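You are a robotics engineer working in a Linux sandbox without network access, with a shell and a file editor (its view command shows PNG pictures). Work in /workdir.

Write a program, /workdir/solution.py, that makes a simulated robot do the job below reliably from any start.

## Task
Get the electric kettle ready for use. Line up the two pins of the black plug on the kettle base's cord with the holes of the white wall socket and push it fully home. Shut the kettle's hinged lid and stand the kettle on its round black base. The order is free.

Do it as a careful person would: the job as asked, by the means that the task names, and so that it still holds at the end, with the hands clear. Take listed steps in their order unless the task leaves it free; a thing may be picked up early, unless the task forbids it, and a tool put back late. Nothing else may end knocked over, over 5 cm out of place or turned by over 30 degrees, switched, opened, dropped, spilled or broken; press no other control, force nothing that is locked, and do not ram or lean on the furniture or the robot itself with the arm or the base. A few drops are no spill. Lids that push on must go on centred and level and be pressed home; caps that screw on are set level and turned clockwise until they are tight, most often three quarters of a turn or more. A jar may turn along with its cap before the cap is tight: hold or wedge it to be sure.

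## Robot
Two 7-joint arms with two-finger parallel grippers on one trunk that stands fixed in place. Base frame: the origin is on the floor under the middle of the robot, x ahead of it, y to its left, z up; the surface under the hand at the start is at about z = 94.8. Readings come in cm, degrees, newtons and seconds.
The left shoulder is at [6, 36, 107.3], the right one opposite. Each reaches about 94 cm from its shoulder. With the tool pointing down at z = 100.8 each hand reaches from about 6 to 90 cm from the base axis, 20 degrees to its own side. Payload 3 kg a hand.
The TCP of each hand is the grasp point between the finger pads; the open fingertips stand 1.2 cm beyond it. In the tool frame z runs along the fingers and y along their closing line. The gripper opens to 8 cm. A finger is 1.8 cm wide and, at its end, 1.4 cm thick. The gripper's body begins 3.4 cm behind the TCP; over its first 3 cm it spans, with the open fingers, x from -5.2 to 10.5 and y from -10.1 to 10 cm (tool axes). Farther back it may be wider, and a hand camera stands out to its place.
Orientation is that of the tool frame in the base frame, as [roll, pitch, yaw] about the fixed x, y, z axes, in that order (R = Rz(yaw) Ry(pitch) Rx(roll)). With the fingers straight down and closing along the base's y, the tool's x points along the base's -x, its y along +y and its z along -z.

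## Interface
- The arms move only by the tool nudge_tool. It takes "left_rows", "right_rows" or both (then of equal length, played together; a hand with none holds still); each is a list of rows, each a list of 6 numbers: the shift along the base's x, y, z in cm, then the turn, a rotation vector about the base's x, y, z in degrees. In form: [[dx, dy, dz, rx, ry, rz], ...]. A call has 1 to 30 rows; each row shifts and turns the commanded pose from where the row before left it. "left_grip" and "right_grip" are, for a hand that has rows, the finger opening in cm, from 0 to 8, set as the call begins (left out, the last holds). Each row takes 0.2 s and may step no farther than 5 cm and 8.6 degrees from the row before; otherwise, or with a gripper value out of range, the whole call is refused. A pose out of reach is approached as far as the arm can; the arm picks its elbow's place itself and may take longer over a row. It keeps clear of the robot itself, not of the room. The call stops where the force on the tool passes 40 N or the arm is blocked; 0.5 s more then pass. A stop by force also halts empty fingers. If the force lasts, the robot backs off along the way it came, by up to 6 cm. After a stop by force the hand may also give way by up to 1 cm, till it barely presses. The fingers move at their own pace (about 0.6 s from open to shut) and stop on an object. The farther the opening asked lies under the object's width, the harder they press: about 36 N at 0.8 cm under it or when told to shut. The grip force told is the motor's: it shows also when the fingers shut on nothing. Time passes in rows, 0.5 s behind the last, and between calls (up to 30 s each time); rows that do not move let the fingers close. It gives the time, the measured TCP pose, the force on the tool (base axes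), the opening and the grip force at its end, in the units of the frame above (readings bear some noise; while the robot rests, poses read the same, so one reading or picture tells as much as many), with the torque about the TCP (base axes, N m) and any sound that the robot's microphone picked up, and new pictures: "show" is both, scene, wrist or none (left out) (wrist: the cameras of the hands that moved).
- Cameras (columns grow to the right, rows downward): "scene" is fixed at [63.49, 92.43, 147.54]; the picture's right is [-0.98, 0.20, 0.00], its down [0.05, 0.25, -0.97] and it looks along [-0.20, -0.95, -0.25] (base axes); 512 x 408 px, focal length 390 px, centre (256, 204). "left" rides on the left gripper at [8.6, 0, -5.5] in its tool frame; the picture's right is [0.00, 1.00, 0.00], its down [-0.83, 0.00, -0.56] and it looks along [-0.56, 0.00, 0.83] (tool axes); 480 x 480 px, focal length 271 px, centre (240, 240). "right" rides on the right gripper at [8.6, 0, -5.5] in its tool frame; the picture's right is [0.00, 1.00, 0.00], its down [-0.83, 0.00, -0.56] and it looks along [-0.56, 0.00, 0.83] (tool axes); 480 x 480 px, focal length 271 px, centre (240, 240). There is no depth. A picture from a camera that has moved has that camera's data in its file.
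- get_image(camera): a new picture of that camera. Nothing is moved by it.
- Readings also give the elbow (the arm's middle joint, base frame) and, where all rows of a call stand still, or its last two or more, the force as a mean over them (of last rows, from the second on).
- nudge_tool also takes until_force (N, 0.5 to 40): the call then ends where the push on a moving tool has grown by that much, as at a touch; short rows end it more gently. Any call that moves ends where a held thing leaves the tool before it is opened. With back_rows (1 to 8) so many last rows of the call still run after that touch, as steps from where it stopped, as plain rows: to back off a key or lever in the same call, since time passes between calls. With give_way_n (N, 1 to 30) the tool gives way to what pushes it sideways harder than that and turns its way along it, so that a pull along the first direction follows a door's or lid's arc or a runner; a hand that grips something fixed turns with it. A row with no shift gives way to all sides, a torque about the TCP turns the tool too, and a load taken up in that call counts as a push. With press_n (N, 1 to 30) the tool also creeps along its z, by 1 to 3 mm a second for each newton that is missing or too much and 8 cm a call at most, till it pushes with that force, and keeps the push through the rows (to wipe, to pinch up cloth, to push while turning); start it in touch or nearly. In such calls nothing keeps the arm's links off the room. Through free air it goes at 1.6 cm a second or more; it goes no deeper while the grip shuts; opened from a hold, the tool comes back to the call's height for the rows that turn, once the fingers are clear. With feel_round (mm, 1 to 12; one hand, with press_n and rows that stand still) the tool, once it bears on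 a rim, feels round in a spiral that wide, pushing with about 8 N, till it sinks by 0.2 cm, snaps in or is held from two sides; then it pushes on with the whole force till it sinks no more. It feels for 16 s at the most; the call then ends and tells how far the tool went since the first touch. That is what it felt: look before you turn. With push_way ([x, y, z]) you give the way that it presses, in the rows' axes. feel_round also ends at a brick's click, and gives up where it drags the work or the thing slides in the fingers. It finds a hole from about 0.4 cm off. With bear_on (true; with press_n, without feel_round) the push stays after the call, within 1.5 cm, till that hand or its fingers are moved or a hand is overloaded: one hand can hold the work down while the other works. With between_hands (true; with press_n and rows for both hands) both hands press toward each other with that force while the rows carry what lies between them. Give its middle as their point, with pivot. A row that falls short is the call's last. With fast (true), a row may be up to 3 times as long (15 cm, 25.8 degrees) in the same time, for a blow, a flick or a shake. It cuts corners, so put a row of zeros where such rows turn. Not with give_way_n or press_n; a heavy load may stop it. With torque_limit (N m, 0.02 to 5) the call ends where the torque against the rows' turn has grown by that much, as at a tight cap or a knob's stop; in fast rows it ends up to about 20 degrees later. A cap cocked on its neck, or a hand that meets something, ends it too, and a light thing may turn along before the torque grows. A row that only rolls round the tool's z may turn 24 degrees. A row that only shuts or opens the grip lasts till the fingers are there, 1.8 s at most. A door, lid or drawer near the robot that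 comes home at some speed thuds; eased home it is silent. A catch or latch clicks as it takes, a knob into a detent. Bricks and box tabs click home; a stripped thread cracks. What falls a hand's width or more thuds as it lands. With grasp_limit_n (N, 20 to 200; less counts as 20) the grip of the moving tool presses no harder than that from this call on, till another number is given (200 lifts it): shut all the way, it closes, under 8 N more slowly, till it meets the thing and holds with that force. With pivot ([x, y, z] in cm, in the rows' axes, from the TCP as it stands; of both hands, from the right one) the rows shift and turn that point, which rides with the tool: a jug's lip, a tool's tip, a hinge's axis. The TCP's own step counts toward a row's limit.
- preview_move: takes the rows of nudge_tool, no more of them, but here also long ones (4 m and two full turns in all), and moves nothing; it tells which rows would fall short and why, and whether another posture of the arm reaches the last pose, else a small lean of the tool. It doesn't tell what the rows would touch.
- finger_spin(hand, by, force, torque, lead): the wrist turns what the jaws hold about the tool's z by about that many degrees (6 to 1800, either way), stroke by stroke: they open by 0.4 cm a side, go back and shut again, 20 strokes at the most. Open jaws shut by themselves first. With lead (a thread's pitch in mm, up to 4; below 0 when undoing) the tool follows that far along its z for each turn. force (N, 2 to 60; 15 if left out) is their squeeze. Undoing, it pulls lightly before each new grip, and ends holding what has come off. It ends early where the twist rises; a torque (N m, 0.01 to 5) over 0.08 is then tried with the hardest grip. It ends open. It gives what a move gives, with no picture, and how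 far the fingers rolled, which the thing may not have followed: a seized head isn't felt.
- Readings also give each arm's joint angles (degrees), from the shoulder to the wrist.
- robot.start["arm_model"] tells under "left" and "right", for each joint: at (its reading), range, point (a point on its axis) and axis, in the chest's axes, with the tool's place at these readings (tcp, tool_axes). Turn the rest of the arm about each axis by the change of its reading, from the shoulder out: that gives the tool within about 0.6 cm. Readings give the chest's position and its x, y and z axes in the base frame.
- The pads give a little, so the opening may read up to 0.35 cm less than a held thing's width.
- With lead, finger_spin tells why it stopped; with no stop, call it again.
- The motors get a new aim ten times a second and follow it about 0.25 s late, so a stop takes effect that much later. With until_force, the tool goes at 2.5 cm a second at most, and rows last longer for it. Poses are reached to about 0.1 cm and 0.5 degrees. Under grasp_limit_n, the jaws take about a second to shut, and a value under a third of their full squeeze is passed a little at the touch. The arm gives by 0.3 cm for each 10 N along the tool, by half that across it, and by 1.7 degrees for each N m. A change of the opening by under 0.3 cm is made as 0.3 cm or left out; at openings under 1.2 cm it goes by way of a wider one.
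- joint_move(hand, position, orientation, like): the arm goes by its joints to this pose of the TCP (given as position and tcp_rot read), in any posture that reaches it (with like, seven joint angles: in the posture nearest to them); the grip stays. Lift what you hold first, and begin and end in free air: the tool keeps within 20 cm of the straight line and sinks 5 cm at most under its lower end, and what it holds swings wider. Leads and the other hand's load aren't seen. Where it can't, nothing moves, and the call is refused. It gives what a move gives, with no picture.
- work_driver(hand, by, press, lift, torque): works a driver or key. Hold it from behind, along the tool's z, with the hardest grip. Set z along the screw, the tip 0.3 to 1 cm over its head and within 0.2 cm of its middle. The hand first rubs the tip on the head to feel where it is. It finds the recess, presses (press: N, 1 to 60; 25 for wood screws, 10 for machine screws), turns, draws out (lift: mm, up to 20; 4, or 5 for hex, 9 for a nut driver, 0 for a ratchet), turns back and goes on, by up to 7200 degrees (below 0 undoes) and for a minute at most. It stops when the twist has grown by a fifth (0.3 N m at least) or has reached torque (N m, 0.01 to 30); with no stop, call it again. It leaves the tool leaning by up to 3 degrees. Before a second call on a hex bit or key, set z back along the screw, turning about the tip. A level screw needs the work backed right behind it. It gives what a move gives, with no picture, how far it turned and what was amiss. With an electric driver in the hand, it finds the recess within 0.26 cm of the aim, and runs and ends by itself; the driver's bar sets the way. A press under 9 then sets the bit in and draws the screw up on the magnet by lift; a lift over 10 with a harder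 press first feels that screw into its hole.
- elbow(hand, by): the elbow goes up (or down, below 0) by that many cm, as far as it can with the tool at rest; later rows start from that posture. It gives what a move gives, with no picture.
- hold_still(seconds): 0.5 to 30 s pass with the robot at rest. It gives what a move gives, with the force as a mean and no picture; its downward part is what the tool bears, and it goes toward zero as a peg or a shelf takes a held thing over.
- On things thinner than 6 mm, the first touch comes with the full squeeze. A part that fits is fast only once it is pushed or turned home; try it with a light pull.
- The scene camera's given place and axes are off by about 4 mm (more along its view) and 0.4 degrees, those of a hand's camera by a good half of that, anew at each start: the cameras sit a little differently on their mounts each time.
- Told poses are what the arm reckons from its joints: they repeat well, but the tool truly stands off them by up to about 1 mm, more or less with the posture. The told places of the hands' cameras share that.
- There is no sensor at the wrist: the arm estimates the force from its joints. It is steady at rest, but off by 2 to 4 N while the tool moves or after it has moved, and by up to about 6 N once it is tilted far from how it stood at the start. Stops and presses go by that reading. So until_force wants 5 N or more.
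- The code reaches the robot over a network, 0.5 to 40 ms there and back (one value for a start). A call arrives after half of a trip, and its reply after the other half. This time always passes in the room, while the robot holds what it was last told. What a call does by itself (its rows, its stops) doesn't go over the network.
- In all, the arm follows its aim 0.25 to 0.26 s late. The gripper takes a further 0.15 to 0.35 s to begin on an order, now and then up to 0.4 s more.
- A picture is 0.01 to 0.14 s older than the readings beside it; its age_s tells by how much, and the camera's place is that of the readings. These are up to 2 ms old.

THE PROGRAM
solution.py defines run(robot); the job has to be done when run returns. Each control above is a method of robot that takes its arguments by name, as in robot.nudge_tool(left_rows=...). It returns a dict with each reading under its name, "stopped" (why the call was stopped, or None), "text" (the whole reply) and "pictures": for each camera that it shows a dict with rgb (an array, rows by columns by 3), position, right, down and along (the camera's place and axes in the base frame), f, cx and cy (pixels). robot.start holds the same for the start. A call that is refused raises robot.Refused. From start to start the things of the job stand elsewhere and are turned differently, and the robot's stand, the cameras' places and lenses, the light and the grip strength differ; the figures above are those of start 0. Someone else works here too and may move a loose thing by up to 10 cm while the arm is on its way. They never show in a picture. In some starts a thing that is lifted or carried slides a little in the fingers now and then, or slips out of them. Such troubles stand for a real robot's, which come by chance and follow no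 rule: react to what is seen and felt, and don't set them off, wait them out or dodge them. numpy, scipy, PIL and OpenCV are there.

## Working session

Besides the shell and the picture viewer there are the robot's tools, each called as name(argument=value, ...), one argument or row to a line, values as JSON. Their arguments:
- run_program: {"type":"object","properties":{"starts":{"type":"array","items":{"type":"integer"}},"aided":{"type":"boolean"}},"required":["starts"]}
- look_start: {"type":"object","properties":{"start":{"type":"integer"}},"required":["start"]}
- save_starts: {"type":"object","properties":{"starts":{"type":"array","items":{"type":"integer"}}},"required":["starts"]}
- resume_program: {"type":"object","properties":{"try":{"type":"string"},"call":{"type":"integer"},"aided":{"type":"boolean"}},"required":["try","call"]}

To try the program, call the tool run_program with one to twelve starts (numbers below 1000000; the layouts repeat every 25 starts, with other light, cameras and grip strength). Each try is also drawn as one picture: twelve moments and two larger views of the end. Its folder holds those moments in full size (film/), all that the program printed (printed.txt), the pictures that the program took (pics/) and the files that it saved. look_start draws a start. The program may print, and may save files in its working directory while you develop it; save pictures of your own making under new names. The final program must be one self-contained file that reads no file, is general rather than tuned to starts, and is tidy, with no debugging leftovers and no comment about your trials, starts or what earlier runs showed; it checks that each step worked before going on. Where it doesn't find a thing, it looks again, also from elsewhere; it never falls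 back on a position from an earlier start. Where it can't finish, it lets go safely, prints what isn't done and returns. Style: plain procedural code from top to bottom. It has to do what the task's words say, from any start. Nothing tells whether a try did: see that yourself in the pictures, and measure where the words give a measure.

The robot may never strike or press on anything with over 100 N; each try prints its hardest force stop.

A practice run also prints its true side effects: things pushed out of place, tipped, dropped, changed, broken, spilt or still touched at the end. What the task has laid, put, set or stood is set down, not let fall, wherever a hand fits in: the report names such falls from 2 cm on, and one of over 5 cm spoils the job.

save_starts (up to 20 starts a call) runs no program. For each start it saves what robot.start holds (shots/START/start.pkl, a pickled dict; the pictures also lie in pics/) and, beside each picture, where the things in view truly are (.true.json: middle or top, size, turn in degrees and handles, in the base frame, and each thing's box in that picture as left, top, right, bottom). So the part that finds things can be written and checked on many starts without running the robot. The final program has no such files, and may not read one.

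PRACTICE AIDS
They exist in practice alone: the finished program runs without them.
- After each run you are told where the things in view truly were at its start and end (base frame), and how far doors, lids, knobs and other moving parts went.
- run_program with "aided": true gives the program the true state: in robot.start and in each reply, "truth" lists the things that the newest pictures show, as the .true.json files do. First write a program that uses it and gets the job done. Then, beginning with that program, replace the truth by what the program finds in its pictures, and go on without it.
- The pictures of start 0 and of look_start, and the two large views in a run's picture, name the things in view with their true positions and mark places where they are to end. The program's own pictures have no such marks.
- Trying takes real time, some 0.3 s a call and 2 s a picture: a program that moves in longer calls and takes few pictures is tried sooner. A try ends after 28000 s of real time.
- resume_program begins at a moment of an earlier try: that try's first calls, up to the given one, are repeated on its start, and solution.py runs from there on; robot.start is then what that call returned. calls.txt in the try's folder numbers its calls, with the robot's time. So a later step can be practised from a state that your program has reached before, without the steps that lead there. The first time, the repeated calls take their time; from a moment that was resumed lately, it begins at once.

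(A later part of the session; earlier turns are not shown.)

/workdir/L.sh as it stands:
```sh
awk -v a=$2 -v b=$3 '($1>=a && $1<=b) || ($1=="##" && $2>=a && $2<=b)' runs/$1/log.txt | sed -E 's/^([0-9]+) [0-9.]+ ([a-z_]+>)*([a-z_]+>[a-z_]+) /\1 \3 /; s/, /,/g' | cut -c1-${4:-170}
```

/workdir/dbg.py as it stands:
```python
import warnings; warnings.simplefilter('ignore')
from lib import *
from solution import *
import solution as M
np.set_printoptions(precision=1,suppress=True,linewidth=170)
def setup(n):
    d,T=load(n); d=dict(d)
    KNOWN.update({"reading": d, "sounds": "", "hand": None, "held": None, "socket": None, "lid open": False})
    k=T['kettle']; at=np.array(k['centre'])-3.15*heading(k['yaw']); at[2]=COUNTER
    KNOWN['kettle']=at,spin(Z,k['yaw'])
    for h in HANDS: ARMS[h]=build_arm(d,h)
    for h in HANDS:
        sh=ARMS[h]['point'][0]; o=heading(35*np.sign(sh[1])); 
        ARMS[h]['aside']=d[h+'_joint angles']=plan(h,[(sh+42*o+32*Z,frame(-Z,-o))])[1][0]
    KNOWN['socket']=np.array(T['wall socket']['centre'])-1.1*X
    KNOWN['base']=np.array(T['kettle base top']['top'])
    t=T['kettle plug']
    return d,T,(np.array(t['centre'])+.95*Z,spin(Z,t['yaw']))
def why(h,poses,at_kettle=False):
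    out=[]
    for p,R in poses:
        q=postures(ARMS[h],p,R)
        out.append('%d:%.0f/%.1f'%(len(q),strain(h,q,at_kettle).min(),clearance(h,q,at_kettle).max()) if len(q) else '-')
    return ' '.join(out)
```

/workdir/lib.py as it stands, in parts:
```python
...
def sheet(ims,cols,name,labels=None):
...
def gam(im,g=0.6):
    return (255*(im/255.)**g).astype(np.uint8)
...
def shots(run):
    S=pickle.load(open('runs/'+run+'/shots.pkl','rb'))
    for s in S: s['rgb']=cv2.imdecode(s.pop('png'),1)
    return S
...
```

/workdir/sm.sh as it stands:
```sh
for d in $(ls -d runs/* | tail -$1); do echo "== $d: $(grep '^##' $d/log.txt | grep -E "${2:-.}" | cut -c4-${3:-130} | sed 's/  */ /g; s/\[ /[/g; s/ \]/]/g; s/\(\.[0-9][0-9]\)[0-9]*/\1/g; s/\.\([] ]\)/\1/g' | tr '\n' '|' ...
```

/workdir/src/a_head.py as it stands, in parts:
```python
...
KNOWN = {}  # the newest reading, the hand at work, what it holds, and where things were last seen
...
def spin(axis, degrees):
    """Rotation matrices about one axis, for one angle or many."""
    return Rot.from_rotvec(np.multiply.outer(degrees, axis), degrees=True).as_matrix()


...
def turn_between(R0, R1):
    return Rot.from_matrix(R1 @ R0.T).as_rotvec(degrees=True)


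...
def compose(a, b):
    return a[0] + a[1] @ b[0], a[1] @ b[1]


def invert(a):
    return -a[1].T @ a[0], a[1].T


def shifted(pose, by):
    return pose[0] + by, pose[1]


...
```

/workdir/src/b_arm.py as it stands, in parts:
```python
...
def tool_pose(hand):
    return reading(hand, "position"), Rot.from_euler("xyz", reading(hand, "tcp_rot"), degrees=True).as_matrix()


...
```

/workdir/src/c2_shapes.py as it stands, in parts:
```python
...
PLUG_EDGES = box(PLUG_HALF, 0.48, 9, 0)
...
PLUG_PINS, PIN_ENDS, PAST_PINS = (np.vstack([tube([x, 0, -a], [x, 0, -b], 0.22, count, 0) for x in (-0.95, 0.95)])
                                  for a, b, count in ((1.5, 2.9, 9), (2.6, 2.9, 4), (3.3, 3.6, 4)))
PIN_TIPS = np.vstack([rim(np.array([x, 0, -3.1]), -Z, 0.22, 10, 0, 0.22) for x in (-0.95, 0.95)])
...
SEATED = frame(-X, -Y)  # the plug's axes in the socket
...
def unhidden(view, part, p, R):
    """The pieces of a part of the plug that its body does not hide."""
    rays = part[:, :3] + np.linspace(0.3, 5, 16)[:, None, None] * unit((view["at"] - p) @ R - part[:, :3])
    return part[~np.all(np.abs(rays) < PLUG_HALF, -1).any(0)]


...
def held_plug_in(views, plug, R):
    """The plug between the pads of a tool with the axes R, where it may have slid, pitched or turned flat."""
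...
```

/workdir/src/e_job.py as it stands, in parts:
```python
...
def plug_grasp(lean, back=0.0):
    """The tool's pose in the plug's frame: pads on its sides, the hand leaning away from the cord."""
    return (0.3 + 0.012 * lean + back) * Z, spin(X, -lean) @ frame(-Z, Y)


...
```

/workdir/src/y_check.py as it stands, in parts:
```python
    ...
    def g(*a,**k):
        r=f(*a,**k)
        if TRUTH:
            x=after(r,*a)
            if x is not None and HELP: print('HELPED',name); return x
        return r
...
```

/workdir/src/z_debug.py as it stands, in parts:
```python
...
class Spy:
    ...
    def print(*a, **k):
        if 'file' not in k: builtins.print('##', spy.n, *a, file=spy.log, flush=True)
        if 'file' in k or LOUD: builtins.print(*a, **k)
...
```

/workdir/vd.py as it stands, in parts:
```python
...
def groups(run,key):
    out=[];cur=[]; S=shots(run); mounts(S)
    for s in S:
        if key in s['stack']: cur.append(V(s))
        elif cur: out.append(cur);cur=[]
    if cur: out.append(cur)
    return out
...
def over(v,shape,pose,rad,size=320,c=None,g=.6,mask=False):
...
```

run_program(
  starts=[624,649,620,619,605,616,600,613],
)

```text
start 624: the program ran to its end; ended at 440 s after 255 calls; force stops 1, the hardest at 40 N; side effects: none; picture: runs/039_start624/film.png
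truly, at the start (base frame, cm): kettle plug middle [68.3, -0.6, 96.9], turned -18.0 degrees; wall socket middle [95.2, -21.5, 103.6], turned -90.0 degrees; kettle lid middle [31.0, -2.4, 120.4], turned to 81.8 degrees (shut 0.0, open 82.0); kettle middle [32.1, -4.2, 104.6], turned 119.0 degrees; kettle base top [83.7, -4.8, 96.5], turned 94.0 degrees; kettle switch middle [39.4, 2.5, 97.0], turned to 0.0 degrees (shut 0.0, open 14.0)
truly, at the end (base frame, cm): kettle plug middle [93.7, -21.5, 103.6], turned -90.0 degrees; wall socket middle [95.2, -21.5, 103.6], turned -90.0 degrees; kettle lid middle [85.9, -9.2, 116.3], turned to -0.0 degrees (shut 0.0, open 82.0); kettle middle [83.1, -9.6, 106.2], turned -170.0 degrees; kitchen scale tare button middle [71.4, -40.5, 96.7], slid to -0.0 (shut 0.0, open 0.2); dish cloth middle [58.2, -27.2, 94.9], its own corners [[47.8, -16.3, 95.1], [47.2, -37.0, 94.9], [68.1, -37.7, 94.9], [68.6, -17.0, 94.9]], 100% lying open; kitchen scale middle [80.0, -35.0, 95.7], turned -90.0 degrees; kettle base cord middle [90.6, -21.0, 98.2]; teacup middle [102.0, -27.0, 113.1], turned -40.0 degrees; teacup middle [102.0, -14.5, 113.1], turned -50.0 degrees; kettle base middle [86.0, -9.1, 95.9], turned -133.0 degrees; kettle switch middle [79.1, -0.5, 98.6], turned to 0.0 degrees (shut 0.0, open 14.0); breaded croquette middle [56.4, -3.0, 96.2]; breaded croquette middle [57.4, 2.4, 96.2]; teacup middle [102.0, -2.0, 113.1], turned -60.0 degrees; steel pan middle [56.4, 5.0, 96.8], turned -90.0 degrees
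truly, parts that move: kettle lid turns from 0 (shut) to 82 (open) degrees: 81.8 at the start, -0 to 81.8 on the way, -0 at the end; kettle switch turns from 0 (shut) to 14 (open) degrees: 0 at the start, 0 to 0 on the way, 0 at the end; soap pump slides from 0 (shut) to 14 (open) mm: -0 at the start, -0 to -0 on the way, -0 at the end; spray bottle trigger turns from 0 (shut) to 20 (open) degrees: -0 at the start, -0 to -0 on the way, -0 at the end; kitchen scale tare button slides from 0 (shut) to 2 (open) mm: -0 at the start, -0 to -0 on the way, -0 at the end

start 649: the program ran to its end; ended at 425 s after 255 calls; force stops 1, the hardest at 40 N; side effects: none; picture: runs/039_start649/film.png
truly, at the start (base frame, cm): kettle plug middle [68.3, -0.6, 96.9], turned -19.0 degrees; wall socket middle [95.2, -21.5, 103.6], turned -90.0 degrees; kettle lid middle [31.0, -2.4, 120.4], turned to 81.8 degrees (shut 0.0, open 82.0); kettle middle [32.1, -4.3, 104.6], turned 119.0 degrees; kettle base top [83.7, -4.8, 96.5], turned 94.0 degrees
truly, at the end (base frame, cm): kettle plug middle [93.7, -21.5, 103.6], turned -90.0 degrees; wall socket middle [95.2, -21.5, 103.6], turned -90.0 degrees; kettle lid middle [85.7, -9.1, 116.3], turned to -0.0 degrees (shut 0.0, open 82.0); kettle middle [82.9, -9.6, 106.2], turned -170.0 degrees; kitchen scale tare button middle [71.4, -40.5, 96.7], slid to -0.0 (shut 0.0, open 0.2); dish cloth middle [58.2, -27.2, 94.9], its own corners [[47.8, -16.4, 95.1], [47.2, -37.0, 94.9], [68.1, -37.7, 94.9], [68.6, -17.0, 94.9]], 100% lying open; kitchen scale middle [80.0, -35.0, 95.7], turned -90.0 degrees; kettle base cord middle [90.5, -21.0, 98.3]; teacup middle [102.0, -27.0, 113.1], turned -40.0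 degrees; teacup middle [102.0, -14.5, 113.1], turned -50.0 degrees; kettle base middle [86.0, -9.2, 95.9], turned -135.0 degrees; kettle switch middle [78.8, -0.5, 98.6], turned to 0.0 degrees (shut 0.0, open 14.0); breaded croquette middle [56.4, -3.0, 96.2]; breaded croquette middle [57.4, 2.4, 96.2]; teacup middle [102.0, -2.0, 113.1], turned -60.0 degrees; steel pan middle [56.4, 5.0, 96.8], turned -90.0 degrees
truly, parts that move: kettle lid turns from 0 (shut) to 82 (open) degrees: 81.8 at the start, -0 to 81.8 on the way, -0 at the end; kettle switch turns from 0 (shut) to 14 (open) degrees: 0 at the start, 0 to 0 on the way, 0 at the end; soap pump slides from 0 (shut) to 14 (open) mm: -0 at the start, -0 to -0 on the way, -0 at the end; spray bottle trigger turns from 0 (shut) to 20 (open) degrees: -0 at the start, -0 to -0 on the way, -0 at the end; kitchen scale tare button slides from 0 (shut) to 2 (open) mm: -0 at the start, -0 to -0 on the way, -0 at the end

start 620: the program ran to its end; ended at 1956 s after 908 calls; force stops 0; side effects: none; picture: runs/039_start620/film.png
truly, at the start (base frame, cm): kettle plug middle [71.7, -30.9, 96.9], turned 12.0 degrees; wall socket middle [95.2, -31.5, 103.6], turned -90.0 degrees; kettle lid middle [33.6, 9.9, 120.4], turned to 81.8 degrees (shut 0.0, open 82.0); kettle middle [32.5, 8.1, 104.6], turned 58.0 degrees; kettle base top [83.3, -17.0, 96.5], turned -169.0 degrees
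truly, at the end (base frame, cm): kettle plug middle [63.3, -24.4, 96.5], turned 82.0 degrees; wall socket middle [95.2, -31.5, 103.6], turned -90.0 degrees; kettle lid middle [78.6, -15.4, 116.3], turned to -0.0 degrees (shut 0.0, open 82.0); kettle middle [75.9, -15.9, 106.2], turned -170.0 degrees; dish cloth middle [61.0, -35.5, 94.9], its own corners [[51.7, -23.7, 95.1], [49.1, -44.2, 94.9], [69.9, -46.7, 94.9], [71.8, -26.1, 94.9]], 100% lying open; kettle base cord middle [66.7, -19.7, 98.2]; kitchen scale tare button middle [71.4, -50.4, 96.7], slid to -0.0 (shut 0.0, open 0.2); kitchen scale middle [80.0, -45.0, 95.7], turned -90.0 degrees; light switch rocker middle [93.4, -57.0, 134.3], turned to 7.0 degrees (shut -7.0, open 7.0); breaded croquette middle [56.5, -13.0, 96.2]; kettle base middle [78.8, -15.3, 95.9], turned 136.0 degrees; breaded croquette middle [57.4, -7.6, 96.2]; teacup middle [102.0, -37.0, 113.1], turned -40.0 degrees; kettle switch middle [71.9, -6.8, 98.6], turned to 0.0 degrees (shut 0.0, open 14.0); sponge middle [52.0, 59.0, 96.4]; steel pan middle [56.5, -5.0, 96.8], turned -90.0 degrees
truly, parts that move: kettle lid turns from 0 (shut) to 82 (open) degrees: 81.8 at the start, -0 to 81.8 on the way, -0 at the end; kettle switch turns from 0 (shut) to 14 (open) degrees: 0 at the start, 0 to 0 on the way, 0 at the end; soap pump slides from 0 (shut) to 14 (open) mm: -0 at the start, -0 to -0 on the way, -0 at the end; light switch rocker turns from -7 (shut) to 7 (open) degrees: 7 at the start, 7 to 7 on the way, 7 at the end; kitchen scale tare button slides from 0 (shut) to 2 (open) mm: -0 at the start, -0 to -0 on the way, -0 at the end

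start 619: the program ran to its end; ended at 581 s after 346 calls; force stops 1, the hardest at 43 N; side effects: none; picture: runs/039_start619/film.png
truly, at the start (base frame, cm): kettle plug middle [78.0, -28.1, 96.8], turned 43.0 degrees; wall socket middle [100.2, -26.5, 103.6], turned -90.0 degrees; kettle lid middle [35.0, 12.3, 120.4], turned to 81.8 degrees (shut 0.0, open 82.0); kettle middle [36.0, 10.3, 104.6], turned 115.0 degrees; kettle base top [85.1, -10.6, 96.5], turned -94.0 degrees
truly, at the end (base frame, cm): kettle plug middle [98.7, -26.5, 103.6], turned -90.0 degrees; wall socket middle [100.2, -26.5, 103.6], turned -90.0 degrees; kettle lid middle [85.5, -9.3, 116.3], turned to -0.0 degrees (shut 0.0, open 82.0); kettle middle [82.8, -9.7, 106.2], turned -170.0 degrees; dish cloth middle [63.2, -32.2, 94.9], its own corners [[52.8, -21.4, 95.1], [52.2, -42.0, 94.9], [73.1, -42.7, 94.9], [73.6, -22.0, 94.9]], 100% lying open; kitchen scale middle [85.0, -40.0, 95.7], turned -90.0 degrees; light switch rocker middle [98.3, -52.0, 134.3], turned to 7.0 degrees (shut -7.0, open 7.0); teacup middle [107.0, -32.0, 113.1], turned -40.0 degrees; kettle base cord middle [96.3, -22.2, 97.0]; teacup middle [107.0, -19.5, 113.1], turned -50.0 degrees; breaded croquette middle [61.5, -8.0, 96.2]; kettle base middle [85.7, -9.1, 95.9], turned -80.0 degrees; kettle switch middle [78.7, -0.6, 98.6], turned to 0.0 degrees (shut 0.0, open 14.0); breaded croquette middle [62.4, -2.6, 96.2]; teacup middle [107.0, -7.0, 113.1], turned -60.0 degrees; steel pan middle [61.5, 0.0, 96.8], turned -90.0 degrees
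truly, parts that move: kettle lid turns from 0 (shut) to 82 (open) degrees: 81.8 at the start, -0 to 81.8 on the way, -0 at the end; kettle switch turns from 0 (shut) to 14 (open) degrees: 0 at the start, 0 to 0 on the way, 0 at the end; kitchen scale tare button slides from 0 (shut) to 2 (open) mm: -0 at the start, -0 to -0 on the way, -0 at the end; light switch rocker turns from -7 (shut) to 7 (open) degrees: 7 at the start, 7 to 7 on the way, 7 at the end

start 605: the program ran to its end; ended at 336 s after 184 calls; force stops 0; side effects: none; picture: runs/039_start605/film.png
truly, at the start (base frame, cm): kettle plug middle [77.4, -16.7, 96.9], turned 13.0 degrees; wall socket middle [95.2, -16.5, 103.6], turned -90.0 degrees; kettle lid middle [50.0, -5.7, 114.7], turned to -0.0 degrees (shut 0.0, open 82.0); kettle middle [47.7, -7.2, 104.6], turned -149.0 degrees; kettle base top [85.9, -2.6, 96.5], turned -169.0 degrees
truly, at the end (base frame, cm): kettle plug middle [93.8, -16.5, 103.6], turned -90.0 degrees; wall socket middle [95.2, -16.5, 103.6], turned -90.0 degrees; kettle lid middle [84.4, -4.4, 116.3], turned to -0.0 degrees (shut 0.0, open 82.0); kettle middle [81.6, -4.8, 106.2], turned -170.0 degrees; kitchen scale tare button middle [71.4, -35.5, 96.7], slid to -0.0 (shut 0.0, open 0.2); dish cloth middle [59.2, -20.2, 94.9], its own corners [[51.5, -7.3, 95.1], [46.1, -26.9, 94.9], [66.1, -32.7, 94.9], [71.7, -12.8, 94.9]], 100% lying open; kitchen scale middle [80.0, -30.0, 95.7], turned -90.0 degrees; kettle base cord middle [86.4, -15.7, 97.0]; teacup middle [102.0, -22.0, 113.1], turned -40.0 degrees; teacup middle [102.0, -9.5, 113.1], turned -50.0 degrees; kettle base middle [84.6, -3.8, 95.9], turned -153.0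 degrees; kettle switch middle [77.5, 4.3, 98.6], turned to 0.0 degrees (shut 0.0, open 14.0); breaded croquette middle [58.9, 9.2, 96.2]; teacup middle [102.0, 3.0, 113.1], turned -60.0 degrees
truly, parts that move: kettle lid turns from 0 (shut) to 82 (open) degrees: -0 at the start, -0 to -0 on the way, -0 at the end; kettle switch turns from 0 (shut) to 14 (open) degrees: 0 at the start, 0 to 0 on the way, 0 at the end; kitchen scale tare button slides from 0 (shut) to 2 (open) mm: -0 at the start, -0 to -0 on the way, -0 at the end; light switch rocker turns from -7 (shut) to 7 (open) degrees: 7 at the start, 7 to 7 on the way, 7 at the end; soap pump slides from 0 (shut) to 14 (open) mm: -0 at the start, -0 to -0 on the way, -0 at the end

start 616: the program ran to its end; ended at 333 s after 195 calls; force stops 0; side effects: none; picture: runs/039_start616/film.png
truly, at the start (base frame, cm): kettle plug middle [79.2, -11.6, 96.9], turned 87.0 degrees; wall socket middle [95.2, -11.5, 103.6], turned -90.0 degrees; kettle lid middle [34.3, 1.6, 120.4], turned to 81.8 degrees (shut 0.0, open 82.0); kettle middle [32.1, 1.4, 104.6], turned 3.0 degrees; kettle base top [81.5, 4.3, 96.5], turned -95.0 degrees
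truly, at the end (base frame, cm): kettle plug middle [93.8, -11.5, 103.6], turned -90.0 degrees; wall socket middle [95.2, -11.5, 103.6], turned -90.0 degrees; kettle lid middle [81.4, 5.9, 116.3], turned to -0.0 degrees (shut 0.0, open 82.0); kettle middle [78.7, 5.5, 106.2], turned -170.0 degrees; teacup middle [102.0, -17.0, 113.1], turned -40.0 degrees; kitchen scale tare button middle [71.4, -30.5, 96.7], slid to -0.0 (shut 0.0, open 0.2); kitchen scale middle [80.0, -25.0, 95.7], turned -90.0 degrees; dish cloth middle [58.2, -17.2, 94.9], its own corners [[47.8, -6.4, 95.1], [47.2, -27.0, 94.9], [68.1, -27.7, 94.9], [68.6, -7.0, 94.9]], 100% lying open; teacup middle [102.0, -4.5, 113.1], turned -50.0 degrees; kettle base cord middle [91.9, -6.0, 97.6]; kettle base middle [81.6, 6.3, 95.9], turned -87.0 degrees; teacup middle [102.0, 8.0, 113.1], turned -60.0 degrees; noodle bowl middle [56.5, 60.0, 98.7], turned -90.0 degrees; breaded croquette middle [56.5, 7.0, 96.2]; tumbler middle [113.0, -10.0, 114.6], turned -90.0 degrees; kettle switch middle [74.6, 14.5, 98.6], turned to 0.0 degrees (shut 0.0, open 14.0)
truly, parts that move: kettle lid turns from 0 (shut) to 82 (open) degrees: 81.8 at the start, -0 to 81.8 on the way, -0 at the end; kettle switch turns from 0 (shut) to 14 (open) degrees: 0 at the start, 0 to 0 on the way, 0 at the end; kitchen scale tare button slides from 0 (shut) to 2 (open) mm: -0 at the start, -0 to -0 on the way, -0 at the end

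start 600: the program ran to its end; ended at 391 s after 237 calls; force stops 0; side effects: none; picture: runs/039_start600/film.png
truly, at the start (base frame, cm): kettle plug middle [77.6, -12.7, 96.9], turned -76.0 degrees; wall socket middle [95.2, -16.5, 103.6], turned -90.0 degrees; kettle lid middle [27.4, 22.7, 120.4], turned to 82.0 degrees (shut 0.0, open 82.0); kettle middle [28.8, 21.0, 104.6], turned 129.0 degrees; kettle base top [78.8, -33.0, 98.3], turned 56.0 degrees; dish cloth middle [58.2, -22.2, 94.9], its own corners [[47.8, -11.3, 95.1], [47.2, -32.0, 94.9], [68.1, -32.7, 94.9], [68.6, -12.0, 94.9]], 100% lying open; kettle base middle [78.8, -33.0, 97.8], turned 56.0 degrees; kettle base cord middle [73.5, -17.7, 97.7]; kitchen scale middle [80.0, -30.0, 95.7], turned -90.0 degrees
truly, at the end (base frame, cm): kettle plug middle [93.8, -16.5, 103.6], turned -90.0 degrees; wall socket middle [95.2, -16.5, 103.6], turned -90.0 degrees; kettle lid middle [81.3, -34.7, 118.1], turned to -0.0 degrees (shut 0.0, open 82.0); kettle middle [78.5, -35.1, 108.0], turned -171.0 degrees; kettle switch middle [74.5, -26.0, 100.4], turned to 0.0 degrees (shut 0.0, open 14.0); teacup middle [102.0, -9.5, 113.1], turned -50.0 degrees; teacup middle [102.0, -22.0, 113.1], turned -40.0 degrees; kettle base cord middle [90.4, -20.4, 97.4]; kitchen scale middle [80.0, -30.0, 95.7], turned -90.0 degrees; dish cloth middle [58.2, -22.2, 94.9], its own corners [[47.8, -11.3, 95.1], [47.2, -32.0, 94.9], [68.1, -32.7, 94.9], [68.6, -12.0, 94.9]], 100% lying open; teacup middle [102.0, 3.0, 113.1], turned -60.0 degrees; kitchen scale tare button middle [71.4, -35.5, 96.7], slid to -0.0 (shut 0.0, open 0.2); kettle base middle [81.5, -34.5, 97.7], turned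 6.0 degrees; breaded croquette middle [56.5, 2.0, 96.2]; breaded croquette middle [57.4, 7.4, 96.2]; tumbler middle [113.0, -15.0, 114.6], turned -90.0 degrees
truly, parts that move: kettle lid turns from 0 (shut) to 82 (open) degrees: 82 at the start, -0 to 82 on the way, -0 at the end; kettle switch turns from 0 (shut) to 14 (open) degrees: 0 at the start, 0 to 0 on the way, 0 at the end; spray bottle trigger turns from 0 (shut) to 20 (open) degrees: -0 at the start, -0 to -0 on the way, -0 at the end; kitchen scale tare button slides from 0 (shut) to 2 (open) mm: -0 at the start, -0 to -0 on the way, -0 at the end; light switch rocker turns from -7 (shut) to 7 (open) degrees: 7 at the start, 7 to 7 on the way, 7 at the end

start 613: the program ran to its end; ended at 387 s after 223 calls; force stops 0; side effects: none; picture: runs/039_start613/film.png
truly, at the start (base frame, cm): kettle plug middle [63.2, -12.7, 96.9], turned 120.0 degrees; wall socket middle [95.2, -21.5, 103.6], turned -90.0 degrees; kettle lid middle [32.6, 9.5, 120.4], turned to 81.8 degrees (shut 0.0, open 82.0); kettle middle [30.5, 10.2, 104.6], turned -20.0 degrees; kettle base top [84.7, -7.4, 96.5], turned 146.0 degrees; breaded croquette middle [56.5, -3.0, 96.2]
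truly, at the end (base frame, cm): kettle plug middle [93.7, -21.5, 103.6], turned -90.0 degrees; wall socket middle [95.2, -21.5, 103.6], turned -90.0 degrees; kettle lid middle [85.9, -8.4, 116.3], turned to -0.0 degrees (shut 0.0, open 82.0); kettle middle [83.2, -8.9, 106.2], turned -170.0 degrees; teacup middle [102.0, -27.0, 113.1], turned -40.0 degrees; kitchen scale tare button middle [71.4, -40.5, 96.7], slid to -0.0 (shut 0.0, open 0.2); kitchen scale middle [80.0, -35.0, 95.7], turned -90.0 degrees; kettle base cord middle [88.8, -20.2, 97.3]; dish cloth middle [58.2, -27.2, 94.9], its own corners [[47.8, -16.4, 95.1], [47.2, -37.0, 94.9], [68.1, -37.7, 94.9], [68.6, -17.0, 94.9]], 100% lying open; teacup middle [102.0, -14.5, 113.1], turned -50.0 degrees; kettle base middle [85.9, -8.5, 95.9], turned -144.0 degrees; kettle switch middle [79.2, 0.3, 98.6], turned to 0.0 degrees (shut 0.0, open 14.0); teacup middle [102.0, -2.0, 113.1], turned -60.0 degrees; breaded croquette middle [56.5, -3.0, 96.2]; tumbler middle [113.0, -20.0, 114.6], turned -90.0 degrees
truly, parts that move: kettle lid turns from 0 (shut) to 82 (open) degrees: 81.8 at the start, -0 to 81.8 on the way, -0 at the end; kettle switch turns from 0 (shut) to 14 (open) degrees: 0 at the start, 0 to 0 on the way, 0 at the end; kitchen scale tare button slides from 0 (shut) to 2 (open) mm: -0 at the start, -0 to -0 on the way, -0 at the end; light switch rocker turns from -7 (shut) to 7 (open) degrees: 7 at the start, 7 to 7 on the way, 7 at the end
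```

```bash
cd /workdir && sh sm.sh 8 'TROU|CAU|FEEL|pushed|seated|kettle_grasp|Not|before|Trace|plug_gap|total|went' 90
```

```text
== runs/039_start600: 69 plug total [1.25 0.91] up [-0 0.02 1]|93 plug_before_socket 0.49 0.99 [0.18 -0.03 -0.35]|97 plug_before_socket 0.49 0.99 [0.18 -0.01 -0.38]|99 went [1.26 -0.06 0.18] [0.8 -0.3 0.5]|106 pushed snap [-18 -2.7 4.7]|116 plug_gap 0.92 [-0.13 0.07 0.06] [0.11 0.59 0.71]|229 seated 0.67 [0.13 -0.08 0.18] 0.77 0.13|237 plug_gap 0.88 [-0.34 0.06 0.15] [-3.42 -8.36 -1.26]|
== runs/039_start605: 54 plug total [1.04 0.92] up [-0.03 0 1]|92 went [1.42 0.04 0.11] [-8.3 -3.1 2.6]|99 pushed snap [-22.4 -7.2 2.9]|109 plug_gap 0.89 [-0.05 0.01 -0.02] [0.14 0.87 -0.55]|178 seated 0.75 [0.2 -0.05 0.03] 0.80 0.06|184 plug_gap 0.88 [-0.19 -0.16 0.13] [1.79 -3.85 0.19]|
== runs/039_start613: 65 plug total [1.01 0.74] up [-0.06 -0.03 1]|91 plug_before_socket 0.46 0.99 [0.17 -0.07 0.04]|95 plug_before_socket 0.46 0.99 [0.18 -0.06 -0.02]|97 went [1.4 0.01 0.29] [-8.9 -1.5 3.4]|101 pushed snap [-19.6 -2.6 2.4]|111 plug_gap 0.92 [0.08 -0.02 -0.13] [-0.13 1.03 0.03]|135 TROUBLE stand_kettle the kettle is not where it was expected|216 seated 0.76 [0.4 0.16 0.16] 0.39 0.10|223 plug_gap 0.83 [-0.12 -0.22 -0.08] [3.56 -8.04 0.87]|
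== runs/039_start616: 66 plug total [1.09 1.01] up [-0.03 0.01 1]|99 went [1.41 -0.04 0.08] [-5.4 -3.4 0.5]|104 pushed snap [-16.2 -5 1.3]|114 plug_gap 0.92 [-0.08 -0.02 -0.06] [0.04 1.21 0.08]|189 seated 0.76 [0.36 0.11 0.23] 0.62 0.08|195 plug_gap 0.86 [-0.28 -0.04 0.02] [3.34 -6.27 1.26]|
== runs/039_start619: 63 plug total [0.97 0.7] up [0.81 0.23 0.54]|108 plug total [1.01 0.74] up [0.8 0.22 0.55]|146 went [1.09 0.04 0.05] [-3.1 -0.5 1.7]|147 FEEL None|164 pushed [-34.9 -1.2 1.6]|172 pushed [-38.5 -1.7 3.3]|178 pushed [-34.7 -0.7 -2.2]|188 pushed [-35 -1.8 -0.5]|199 plug_gap 0.90 [0.35 0.14 0.08] [-0.07 1.18 1.87]|216 pushed snap [-18.4 -1.1 3.6]|226 plug_gap 0.92 [0.05 0.07 0.05] [0.03 1.91 0.32]|311 kettle_grasp 0.73 [8.16 0.17 16.76] 1.36|339 seated 0.73 [0.32 0.26 0.01] 0.77 0.05|345 plug_gap 0.88 [-0.08 0.09 0.26] [1.69 -2.49 0.55]|
== runs/039_start620: 66 plug total [0.99 0.66] up [-0.07 0.07 0.99]|96 plug_before_socket 0.49 0.99 [0.05 -0.1 -0.37]|117 TROUBLE plug_in the right arm cannot follow the way|127 plug_gap 0.12 [-1.15 0.21 0.05] [-0.22 -6.31 -1.04]|144 plug total [0.32 0.27] up [-0.05 0.71 0.7]|153 plug total [0.86 0.58] up [0.01 -0.73 0.68]|188 plug total [0.16 0.11] up [0.02 0.81 0.59]|196 plug total [0.3 0.27] up [-0.02 -0.72 0.7]|206 plug total [0.27 0.26] up [0 -0.77 0.64]|215 plug total [0.76 0.62] up [0 -0.7 0.72]|249 plug total [0.18 0.16] up [0.11 -0.59 0.8]|259 plug total [0.85 0.65] up [0 -0.73 0.68]|274 TROUBLE plug_in the plug cannot be grasped as it lies|283 plug_gap 0.10 [-1.39 0 -0.02] [1.79 -7.4 1.42]|301 plug total [0.37 0.34] up [0.77 0.24 0.59]|310 plug total [0.31 0.3] up [-0.73 0.03 0.68]|318 plug total [1.07 0.94] up [-0.08 -0.72 0.69]|354 plug total [0.43 0.41] up [0.04 0.68 0.73]|363 plug total [0.38 0.31] up [0.14 -0.59 0.79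]|372 plug total [0.38 0.31] up [-0.06 0.49 0.87]|381 plug total [1.1 0.85] up [-0.04 -0.72 0.7]|417 plug total [0.38 0.38] up [0.03 0.72 0.69]|426 plug total [0.35 0.34] up [0.14 0.62 0.77]|435 plug total [0.42 0.42] up [0.2 0.56 0.8]|444 plug total [1.13 0.91] up [-0.08 -0.72 0.69]|459 TROUBLE plug_in the plug cannot be grasped as it lies|468 plug_gap 0.10 [-1.36 0.03 -0.02] [0.96 -5.82 -0.16]|486 plug total [0.31 0.3] up [-0.02 0.71 0.71]|494 plug total [0.31 0.29] up [0.01 0.09 1]|503 plug total [1.16 1.12] up [-0.04 -0.72 0.69]|538 plug total [0.46 0.41] up [0.1 0.71 0.7]|547 plug total [0.31 0.27] up [0.06 0.01 1]|555 plug total [1.14 1.1] up [-0.04 -0.71 0.7]|590 plug total [0.47 0.39] up [0.12 0.67 0.73]|599 plug total [0.31 0.27] up [0.06 0.02 1]|607 plug total [1.13 0.88] up [-0.04 -0.7 0.72]|621 TROUBLE plug_in the plug cannot be grasped as it lies|630 plug_gap 0.10 [-1.32 0.07 -0] [-0.48 -5.59 -2.28]|649 plug total [0.26 0.22] up [-0.51 0.46 0.73]|658 plug total [1.1 0.85] up [-0.08 -0.69 0.72]|695 plug total [0.46 0.4] up [0.05 0.68 0.73]|704 plug total [1.06 0.88] up [-0.13 -0.67 0.73]|739 plug total [1.03 0.75] up [-0.22 -0.7 0.68]|754 TROUBLE plug_in the plug cannot be grasped as it lies|756 Not done: plugging in (the plug cannot be grasped as it lies).|866 seated 0.74 [0.25 0.1 0.13] 0.82 0.12|872 plug_gap 0.10 [-1.19 -0.02 0.16] [-7.6 -8.85 -5.5]|872 TROUBLE stand_back the plug is not to be seen in the socket|880 plug_gap 0.10 [-1.06 0.05 0.09] [-6.67 -8.6 -5.17]|880 TROUBLE stand_back the plug is not to be seen in the socket|888 plug_gap 0.10 [-1.18 -0.05 0.19] [-6.12 -8.81 -4.45]|888 TROUBLE stand_back the plug is not to be seen in the socket|896 plug_gap 0.10 [-1.04 0.05 0.11] [-7.05 -8.72 -4.89]|896 TROUBLE stand_back the plug is not to be seen in the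 socket|904 plug_gap 0.10 [-1.23 -0.07 0.19] [-6.19 -9.31 -5.31]|904 TROUBLE stand_back the plug is not to be seen in the socket|906 Not done: keeping the plug in (the plug is not to be seen in the socket).|
== runs/039_start624: 64 plug total [0.89 0.69] up [-0.04 -0.04 1]|101 plug_before_socket 0.81 0.59 [0.02 -0.01 0.12]|103 went [1.33 -0.04 0.08] [-1.3 1.5 -0.3]|114 pushed [-36.7 -2.6 -0.1]|121 pushed [-34.7 -1.4 1.4]|127 pushed [-35.9 -1.8 0.6]|133 pushed [-35.8 -2 -0.1]|143 plug_gap 0.81 [0.14 -0.06 -0.01] [0.36 -1.07 0.12]|249 seated 0.77 [0.46 0.09 0.05] 0.50 0.07|255 plug_gap 0.80 [-0.04 -0.13 0.01] [3.14 -4.67 -1.25]|
== runs/039_start649: 63 plug total [0.83 0.76] up [-0.05 -0.02 1]|102 plug_before_socket 0.81 0.46 [0 0.1 -0]|104 went [1.45 -0.08 0.14] [-7.9 -0.7 -2.3]|114 pushed [-38.9 -4.5 -4.1]|122 pushed [-37.1 -4.7 -2.3]|128 pushed [-36.6 -4.5 -3.2]|132 pushed snap [-21.1 -2.6 -3.2]|142 plug_gap 0.80 [0.08 -0.07 0.06] [0.21 -0.9 -0.19]|249 seated 0.75 [0.34 0.14 0.11] 0.91 0.07|255 plug_gap 0.78 [-0.09 -0.22 0.16] [1.95 -4.25 -0.74]|
```

```bash
cd /workdir && sh L.sh 039_start620 70 121 130 | sed 's/ M \[[^]]*\]//'; sh L.sh 039_start620 154 172 170| sed 's/ M \[[^]]*\]//'; python -c "
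import lib
print([(s['n'],s['stack'][-2]) for s in lib.shots('039_start620') if 60<s['n']<220])"
```

```text
70 grasp_plug>pick_plug r [70.97,-30.99,101.73] [-1,23,10,95,-18,67,94] F [0.2,2.2,-1.3] w 4.4   
71 reach>glide r [71.73,-30.77,100.82] [-1,25,10,94,-18,66,94] F [0.0,0.4,1.3] w 4.4   
72 reach>glide r [71.77,-30.9,98.44] [-1,26,10,95,-18,63,94] F [0.1,-1.1,-0.8] w 4.4   
73 pick_plug>take r [71.78,-30.9,98.47] [-1,26,10,95,-18,63,94] F [0.3,-0.3,-0.4] w 3.6   
74 follow>take_posture r [71.05,-30.98,100.87] [-1,23,10,96,-18,66,94] F [0.9,0.6,-2.5] w 3.6   
75 follow>take_posture r [71.67,-30.91,101.12] [-10,21,19,102,-24,56,80] F [-0.7,-1.8,-1.6] w 3.6   
76 follow>take_posture r [72.24,-30.72,101.32] [-13,19,21,107,-26,46,62] F [0.3,-2.3,-1.9] w 3.58   
77 follow>take_posture r [72.83,-30.6,101.43] [-16,18,23,112,-28,35,44] F [-1.0,-1.1,0.6] w 3.58   
78 follow>take_posture r [73.46,-30.42,101.54] [-24,18,30,114,-29,27,24] F [3.1,-2.6,0.7] w 3.57   
79 follow>take_posture r [74.08,-30.33,101.64] [-30,20,36,116,-27,20,2] F [3.1,-1.5,-0.9] w 3.57   
80 follow>take_posture r [74.64,-30.2,101.77] [-40,24,46,115,-29,19,-19] F [0.6,-1.3,0.2] w 3.57   
81 follow>take_posture r [75.22,-30.11,101.86] [-47,29,54,114,-30,20,-41] F [0.8,-1.6,2.7] w 3.57   
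82 follow>take_posture r [75.88,-30.01,102.03] [-50,33,57,111,-29,23,-64] F [1.8,-2.1,1.6] w 3.57   
83 follow>take_posture r [76.44,-29.93,102.15] [-52,37,61,108,-33,28,-82] F [2.0,-1.5,0.8] w 3.57   
84 follow>take_posture r [77.04,-29.83,102.27] [-50,38,60,104,-33,33,-102] F [1.4,-1.5,-1.4] w 3.57   
85 follow>take_posture r [77.67,-29.61,102.37] [-48,40,60,101,-39,38,-117] F [1.8,-3.1,-1.0] w 3.57   
86 follow>take_posture r [78.25,-29.53,102.49] [-44,38,57,99,-42,40,-133] F [1.9,-0.6,1.8] w 3.57   
87 follow>take_posture r [78.91,-29.37,102.6] [-41,38,55,98,-50,41,-145] F [1.8,-1.8,-0.2] w 3.57   
88 follow>take_posture r [80.5,-29.67,102.75] [-40,37,51,99,-57,32,-140] F [1.3,-0.3,0.5] w 3.55   
89 follow>take_posture r [82.13,-29.98,103.02] [-37,38,46,98,-68,23,-130] F [0.5,0.4,-2.1] w 3.55   
90 follow>take_posture r [83.77,-30.37,103.17] [-32,38,39,94,-81,15,-116] F [0.4,-1.0,-0.7] w 3.55   
91 follow>take_posture r [85.39,-30.73,103.35] [-30,41,37,88,-103,12,-97] F [0.5,-1.0,-2.1] w 3.55   
92 follow>take_posture r [87.02,-31.03,103.53] [-28,44,36,82,-129,12,-72] F [0.7,-0.9,-0.9] w 3.55   
93 follow>take_posture r [88.73,-31.38,103.74] [-29,47,40,79,-150,17,-56] F [1.2,-0.9,-1.2] w 3.55   
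94 plug_before_socket>snap r [88.72,-31.38,103.74] [-29,47,40,79,-150,17,-56] F [1.1,-0.9,-1.2] w 3.55   
95 plug_before_socket>glide r [87.81,-31.08,103.73] [-30,46,41,82,-152,19,-54] F [3.7,-2.4,1.0] w 3.55   
96 plug_before_socket>snap r [87.81,-31.07,103.71] [-30,46,41,82,-152,19,-54] F [3.6,-2.4,1.1] w 3.55   
## 96 plug_before_socket 0.497277005681414 0.9999403138890138 [ 0.05 -0.1  -0.37]
97 fetch_plug>glide r [85.86,-31.08,103.75] [-32,42,43,88,-154,21,-50] F [1.3,-2.3,-0.3] w 3.55   
98 follow>take_posture r [86.23,-31.04,103.64] [-30,42,40,86,-148,17,-55] F [3.5,-0.9,-0.8] w 3.55   
99 follow>take_posture r [86.63,-31.04,103.54] [-29,43,38,84,-139,15,-63] F [0.9,-1.1,0.6] w 3.55   
100 follow>take_posture r [87.07,-30.99,103.5] [-28,44,36,82,-129,12,-72] F [1.6,0.5,-1.9] w 3.55   
101 follow>take_posture r [85.46,-30.76,103.34] [-30,41,37,88,-104,12,-96] F [3.8,-3.5,-1.0] w 3.55   
102 follow>take_posture r [83.77,-30.46,103.1] [-31,38,38,94,-81,14,-116] F [0.3,-1.9,1.8] w 3.55   
103 follow>take_posture r [82.1,-30.02,102.95] [-37,38,47,98,-68,23,-130] F [1.2,-2.5,-1.4] w 3.55   
104 follow>take_posture r [80.54,-29.76,102.78] [-40,38,52,99,-58,32,-139] F [1.1,-1.9,-0.5] w 3.55   
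105 follow>take_posture r [78.9,-29.43,102.56] [-41,38,56,98,-50,42,-145] F [3.2,-1.1,-0.7] w 3.55   
106 follow>take_posture r [78.26,-29.49,102.46] [-45,40,59,99,-45,41,-132] F [2.9,-2.6,0.0] w 3.55   
107 follow>take_posture r [77.64,-29.63,102.34] [-48,40,61,101,-40,38,-117] F [2.8,-2.1,-2.4] w 3.55   
108 follow>take_posture r [77.07,-29.72,102.26] [-50,39,62,104,-36,34,-101] F [1.7,-1.7,-2.5] w 3.55   
109 follow>take_posture r [76.36,-29.94,102.08] [-52,37,61,108,-34,28,-82] F [-1.5,-1.9,-1.4] w 3.55   
110 follow>take_posture r [75.8,-29.99,101.95] [-52,35,60,111,-34,24,-61] F [-0.4,-2.3,-1.3] w 3.55   
111 follow>take_posture r [75.19,-30.11,101.85] [-50,31,57,113,-35,21,-39] F [0.0,-1.0,-0.5] w 3.55   
112 follow>take_posture r [74.63,-30.21,101.8] [-44,26,50,115,-34,19,-16] F [-0.8,-1.4,-2.9] w 3.55   
113 follow>take_posture r [74.04,-30.34,101.69] [-40,23,46,114,-36,23,8] F [0.1,-2.2,-0.9] w 3.54   
114 follow>take_posture r [73.4,-30.46,101.59] [-33,20,39,114,-35,28,28] F [-0.1,-0.1,-0.6] w 3.54   
115 follow>take_posture r [72.83,-30.58,101.41] [-29,20,37,111,-35,37,48] F [1.0,0.0,-2.2] w 3.54   
116 follow>take_posture r [72.22,-30.73,101.23] [-24,21,33,107,-33,47,66] F [0.8,0.0,-1.8] w 3.54   
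117 follow>take_posture r [71.61,-30.79,101.2] [-25,24,37,101,-33,59,85] F [1.1,0.1,0.4] w 3.54   
## 117 TROUBLE plug_in the right arm cannot follow the way
118 set_down>glide r [71.67,-30.88,98.72] [-24,26,36,102,-34,56,86] F [1.9,-0.3,1.4] w 3.54  stopped in row 16 
119 back_off>release r [71.66,-30.88,98.72] [-24,26,36,102,-34,56,86] F [2.0,0.0,1.0] w 4.83   
120 back_off>glide r [70.92,-29.34,107.54] [-24,19,38,98,-28,65,82] F [2.5,-0.9,-0.3] w 4.83   
121 travel>take_posture r [86.23,-33.49,112.63] [-33,44,49,69,-19,54,30] F [0.1,-0.9,0.4] w 4.83   
154 travel>take_posture r [72.53,-34.42,100.82] [-22,16,24,116,-20,27,-158] F [0.7,-0.3,-1.3] w 8.0   
155 check_plug>snap r [72.54,-34.43,100.83] [-22,16,24,116,-20,27,-158] F [0.7,-0.3,-1.2] w 8.0   
156 grasp_plug>pick_plug r [72.53,-34.43,100.83] [-22,16,24,116,-20,27,-158] F [0.8,-0.2,-1.3] w 4.5   
157 reach>glide r [72.79,-34.42,99.91] [-21,18,23,116,-21,26,-157] F [0.1,-0.3,2.3] w 4.5   
158 reach>glide r [73.2,-34.5,98.13] [-20,20,22,115,-24,24,-154] F [-0.7,-1.3,8.7] w 4.51   
159 pick_plug>take r [73.24,-34.54,98.13] [-20,20,22,115,-24,25,-155] F [-4.8,-2.3,14.0] w 3.55   
160 follow>take_posture r [73.27,-34.39,99.55] [-21,19,23,114,-22,26,-157] F [1.9,-2.4,-2.2] w 3.55   
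161 follow>take_posture r [72.18,-34.48,99.45] [-23,20,26,108,-16,42,-164] F [1.8,-2.6,0.5] w 3.55   
162 follow>take_posture r [71.03,-34.51,99.27] [-19,24,23,100,-12,58,-169] F [1.5,-1.1,-1.0] w 3.55   
163 follow>take_posture r [69.93,-34.59,99.08] [-18,29,23,90,-11,75,-171] F [-0.5,-0.8,-0.4] w 3.55   
164 follow>take_posture r [68.77,-34.59,98.89] [-16,36,23,80,-11,91,-172] F [1.0,-0.2,0.1] w 3.55   
165 set_down>glide r [68.81,-34.57,98.79] [-16,36,23,79,-11,91,-172] F [-1.3,-0.4,0.4] w 3.55  stopped in row 4 (right hand): the force on the tool c
166 back_off>release r [68.81,-34.57,98.79] [-16,36,23,79,-11,91,-172] F [-1.7,-0.1,0.0] w 4.85   
167 back_off>glide r [71.42,-34.61,107.2] [-12,41,22,58,-12,107,-173] F [-0.7,-0.9,-0.9] w 4.85   
168 grasp_plug>find_plug r [71.42,-34.61,107.21] [-12,41,22,58,-12,107,-173] F [-0.5,-1.0,-0.8] w 8.0   
169 travel>take_posture r [71.86,-28.22,113.49] [-6,12,18,97,-20,61,-183] F [-0.5,-1.3,-1.1] w 8.0   
170 travel>take_posture r [61.23,-22.23,118.67] [3,-17,9,137,-28,15,-194] F [1.2,-0.1,0.8] w 8.0   
171 look>snap r [61.25,-22.23,118.65] [3,-17,9,137,-28,15,-194] F [1.2,-0.5,0.8] w 8.0   
172 travel>take_posture r [56.71,-23.32,122.4] [-23,-34,35,146,-10,9,-146] F [1.7,-0.6,-0.9] w 8.0   
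[(62, 'look'), (64, 'look'), (66, 'look'), (69, 'check_plug'), (94, 'plug_before_socket'), (96, 'plug_before_socket'), (122, 'look'), (124, 'look'), (127, 'look'), (130, 'look'), (132, 'look'), (134, 'look'), (136, 'look'), (138, 'look'), (140, 'look'), (142, 'look'), (144, 'look'), (146, 'look'), (148, 'look'), (151, 'look'), (153, 'look'), (155, 'check_plug'), (171, 'look'), (174, 'look'), (176, 'look'), (178, 'look'), (181, 'look'), (183, 'look'), (186, 'look'), (188, 'look'), (190, 'look'), (192, 'look'), (194, 'look'), (196, 'look'), (198, 'look'), (201, 'look'), (204, 'look'), (206, 'look'), (208, 'look'), (210, 'look'), (213, 'look'), (215, 'look'), (218, 'check_plug')]
```

```bash
cd /workdir && cat > th5.py <<'E'
from vd import *
import sys
M.print=lambda *a:None
run=sys.argv[1]; S=shots(run); g=groups(run,'plug_before_socket')[0]
d=dict(S[0]['reading']); 
import dbg
dbg.setup(int(run.split('start')[1])%25)
v=g[0]; KNOWN['reading']=v['reading']; tool=tool_pose('right')
views=[v,dict(v,light=g[1]['light'])]
sc,q=held_plug_in(views,(tool[0]+.44*X,SEATED),tool[1]); held=compose(invert(tool),q)
print(sc,turn_between(SEATED,q[1]),held[0],'lean',np.degrees(np.arcsin(-tool[1][2,2])))
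sh=np.vstack([PLUG_EDGES, unhidden(v, PLUG_PINS, *q), unhidden(v, PIN_TIPS, *q)])
ims=[over(dict(v,rgb=w['rgb']),sh,q,3.8,380,c=q[0]-q[1][:,2]) for w in g[:2]]
so=KNOWN['socket']-.3*Z
for pitch in range(-20,30,3):
    ready=compose((so-4.6*X,SEATED),plug_grasp(12)); ready=(ready[0],spin(Y,pitch)@ready[1])
    print(12+pitch,dbg.why('right',[ready,shifted(ready,3.4*X)]),end=' | ')
ims+=[cv2.resize(gam(s['rgb'],.7),(380,380),interpolation=cv2.INTER_AREA) for s in S if s['n'] in map(int,sys.argv[2:])]
sheet(ims,4,'v/a.png')
E
python th5.py 039_start620 146 155 208 215 318 739
```

```text
0.4963654790275274 [ 0.3 11.4 -1. ] [-0.3 -0.   0.9] lean 15.999974976752428
-8 59:55/0.2 70:52/0.2 | -5 - 36:39/1.4 | -2 - - | 1 - - | 4 - - | 7 - - | 10 - 68:16/3.6 | 13 156:7/4.3 248:3/4.3 | 16 195:0/4.6 314:1/4.4 | 19 296:0/5.0 341:1/4.4 | 22 329:0/5.4 355:1/4.4 | 25 337:0/5.8 156:1/4.4 | 28 321:0/6.2 103:15/2.6 | 31 164:3/6.6 87:5/3.7 | 34 91:0/4.9 77:5/3.4 | 37 82:0/6.0 73:10/2.8 | 40 76:0/5.6 70:15/2.2 | 
```

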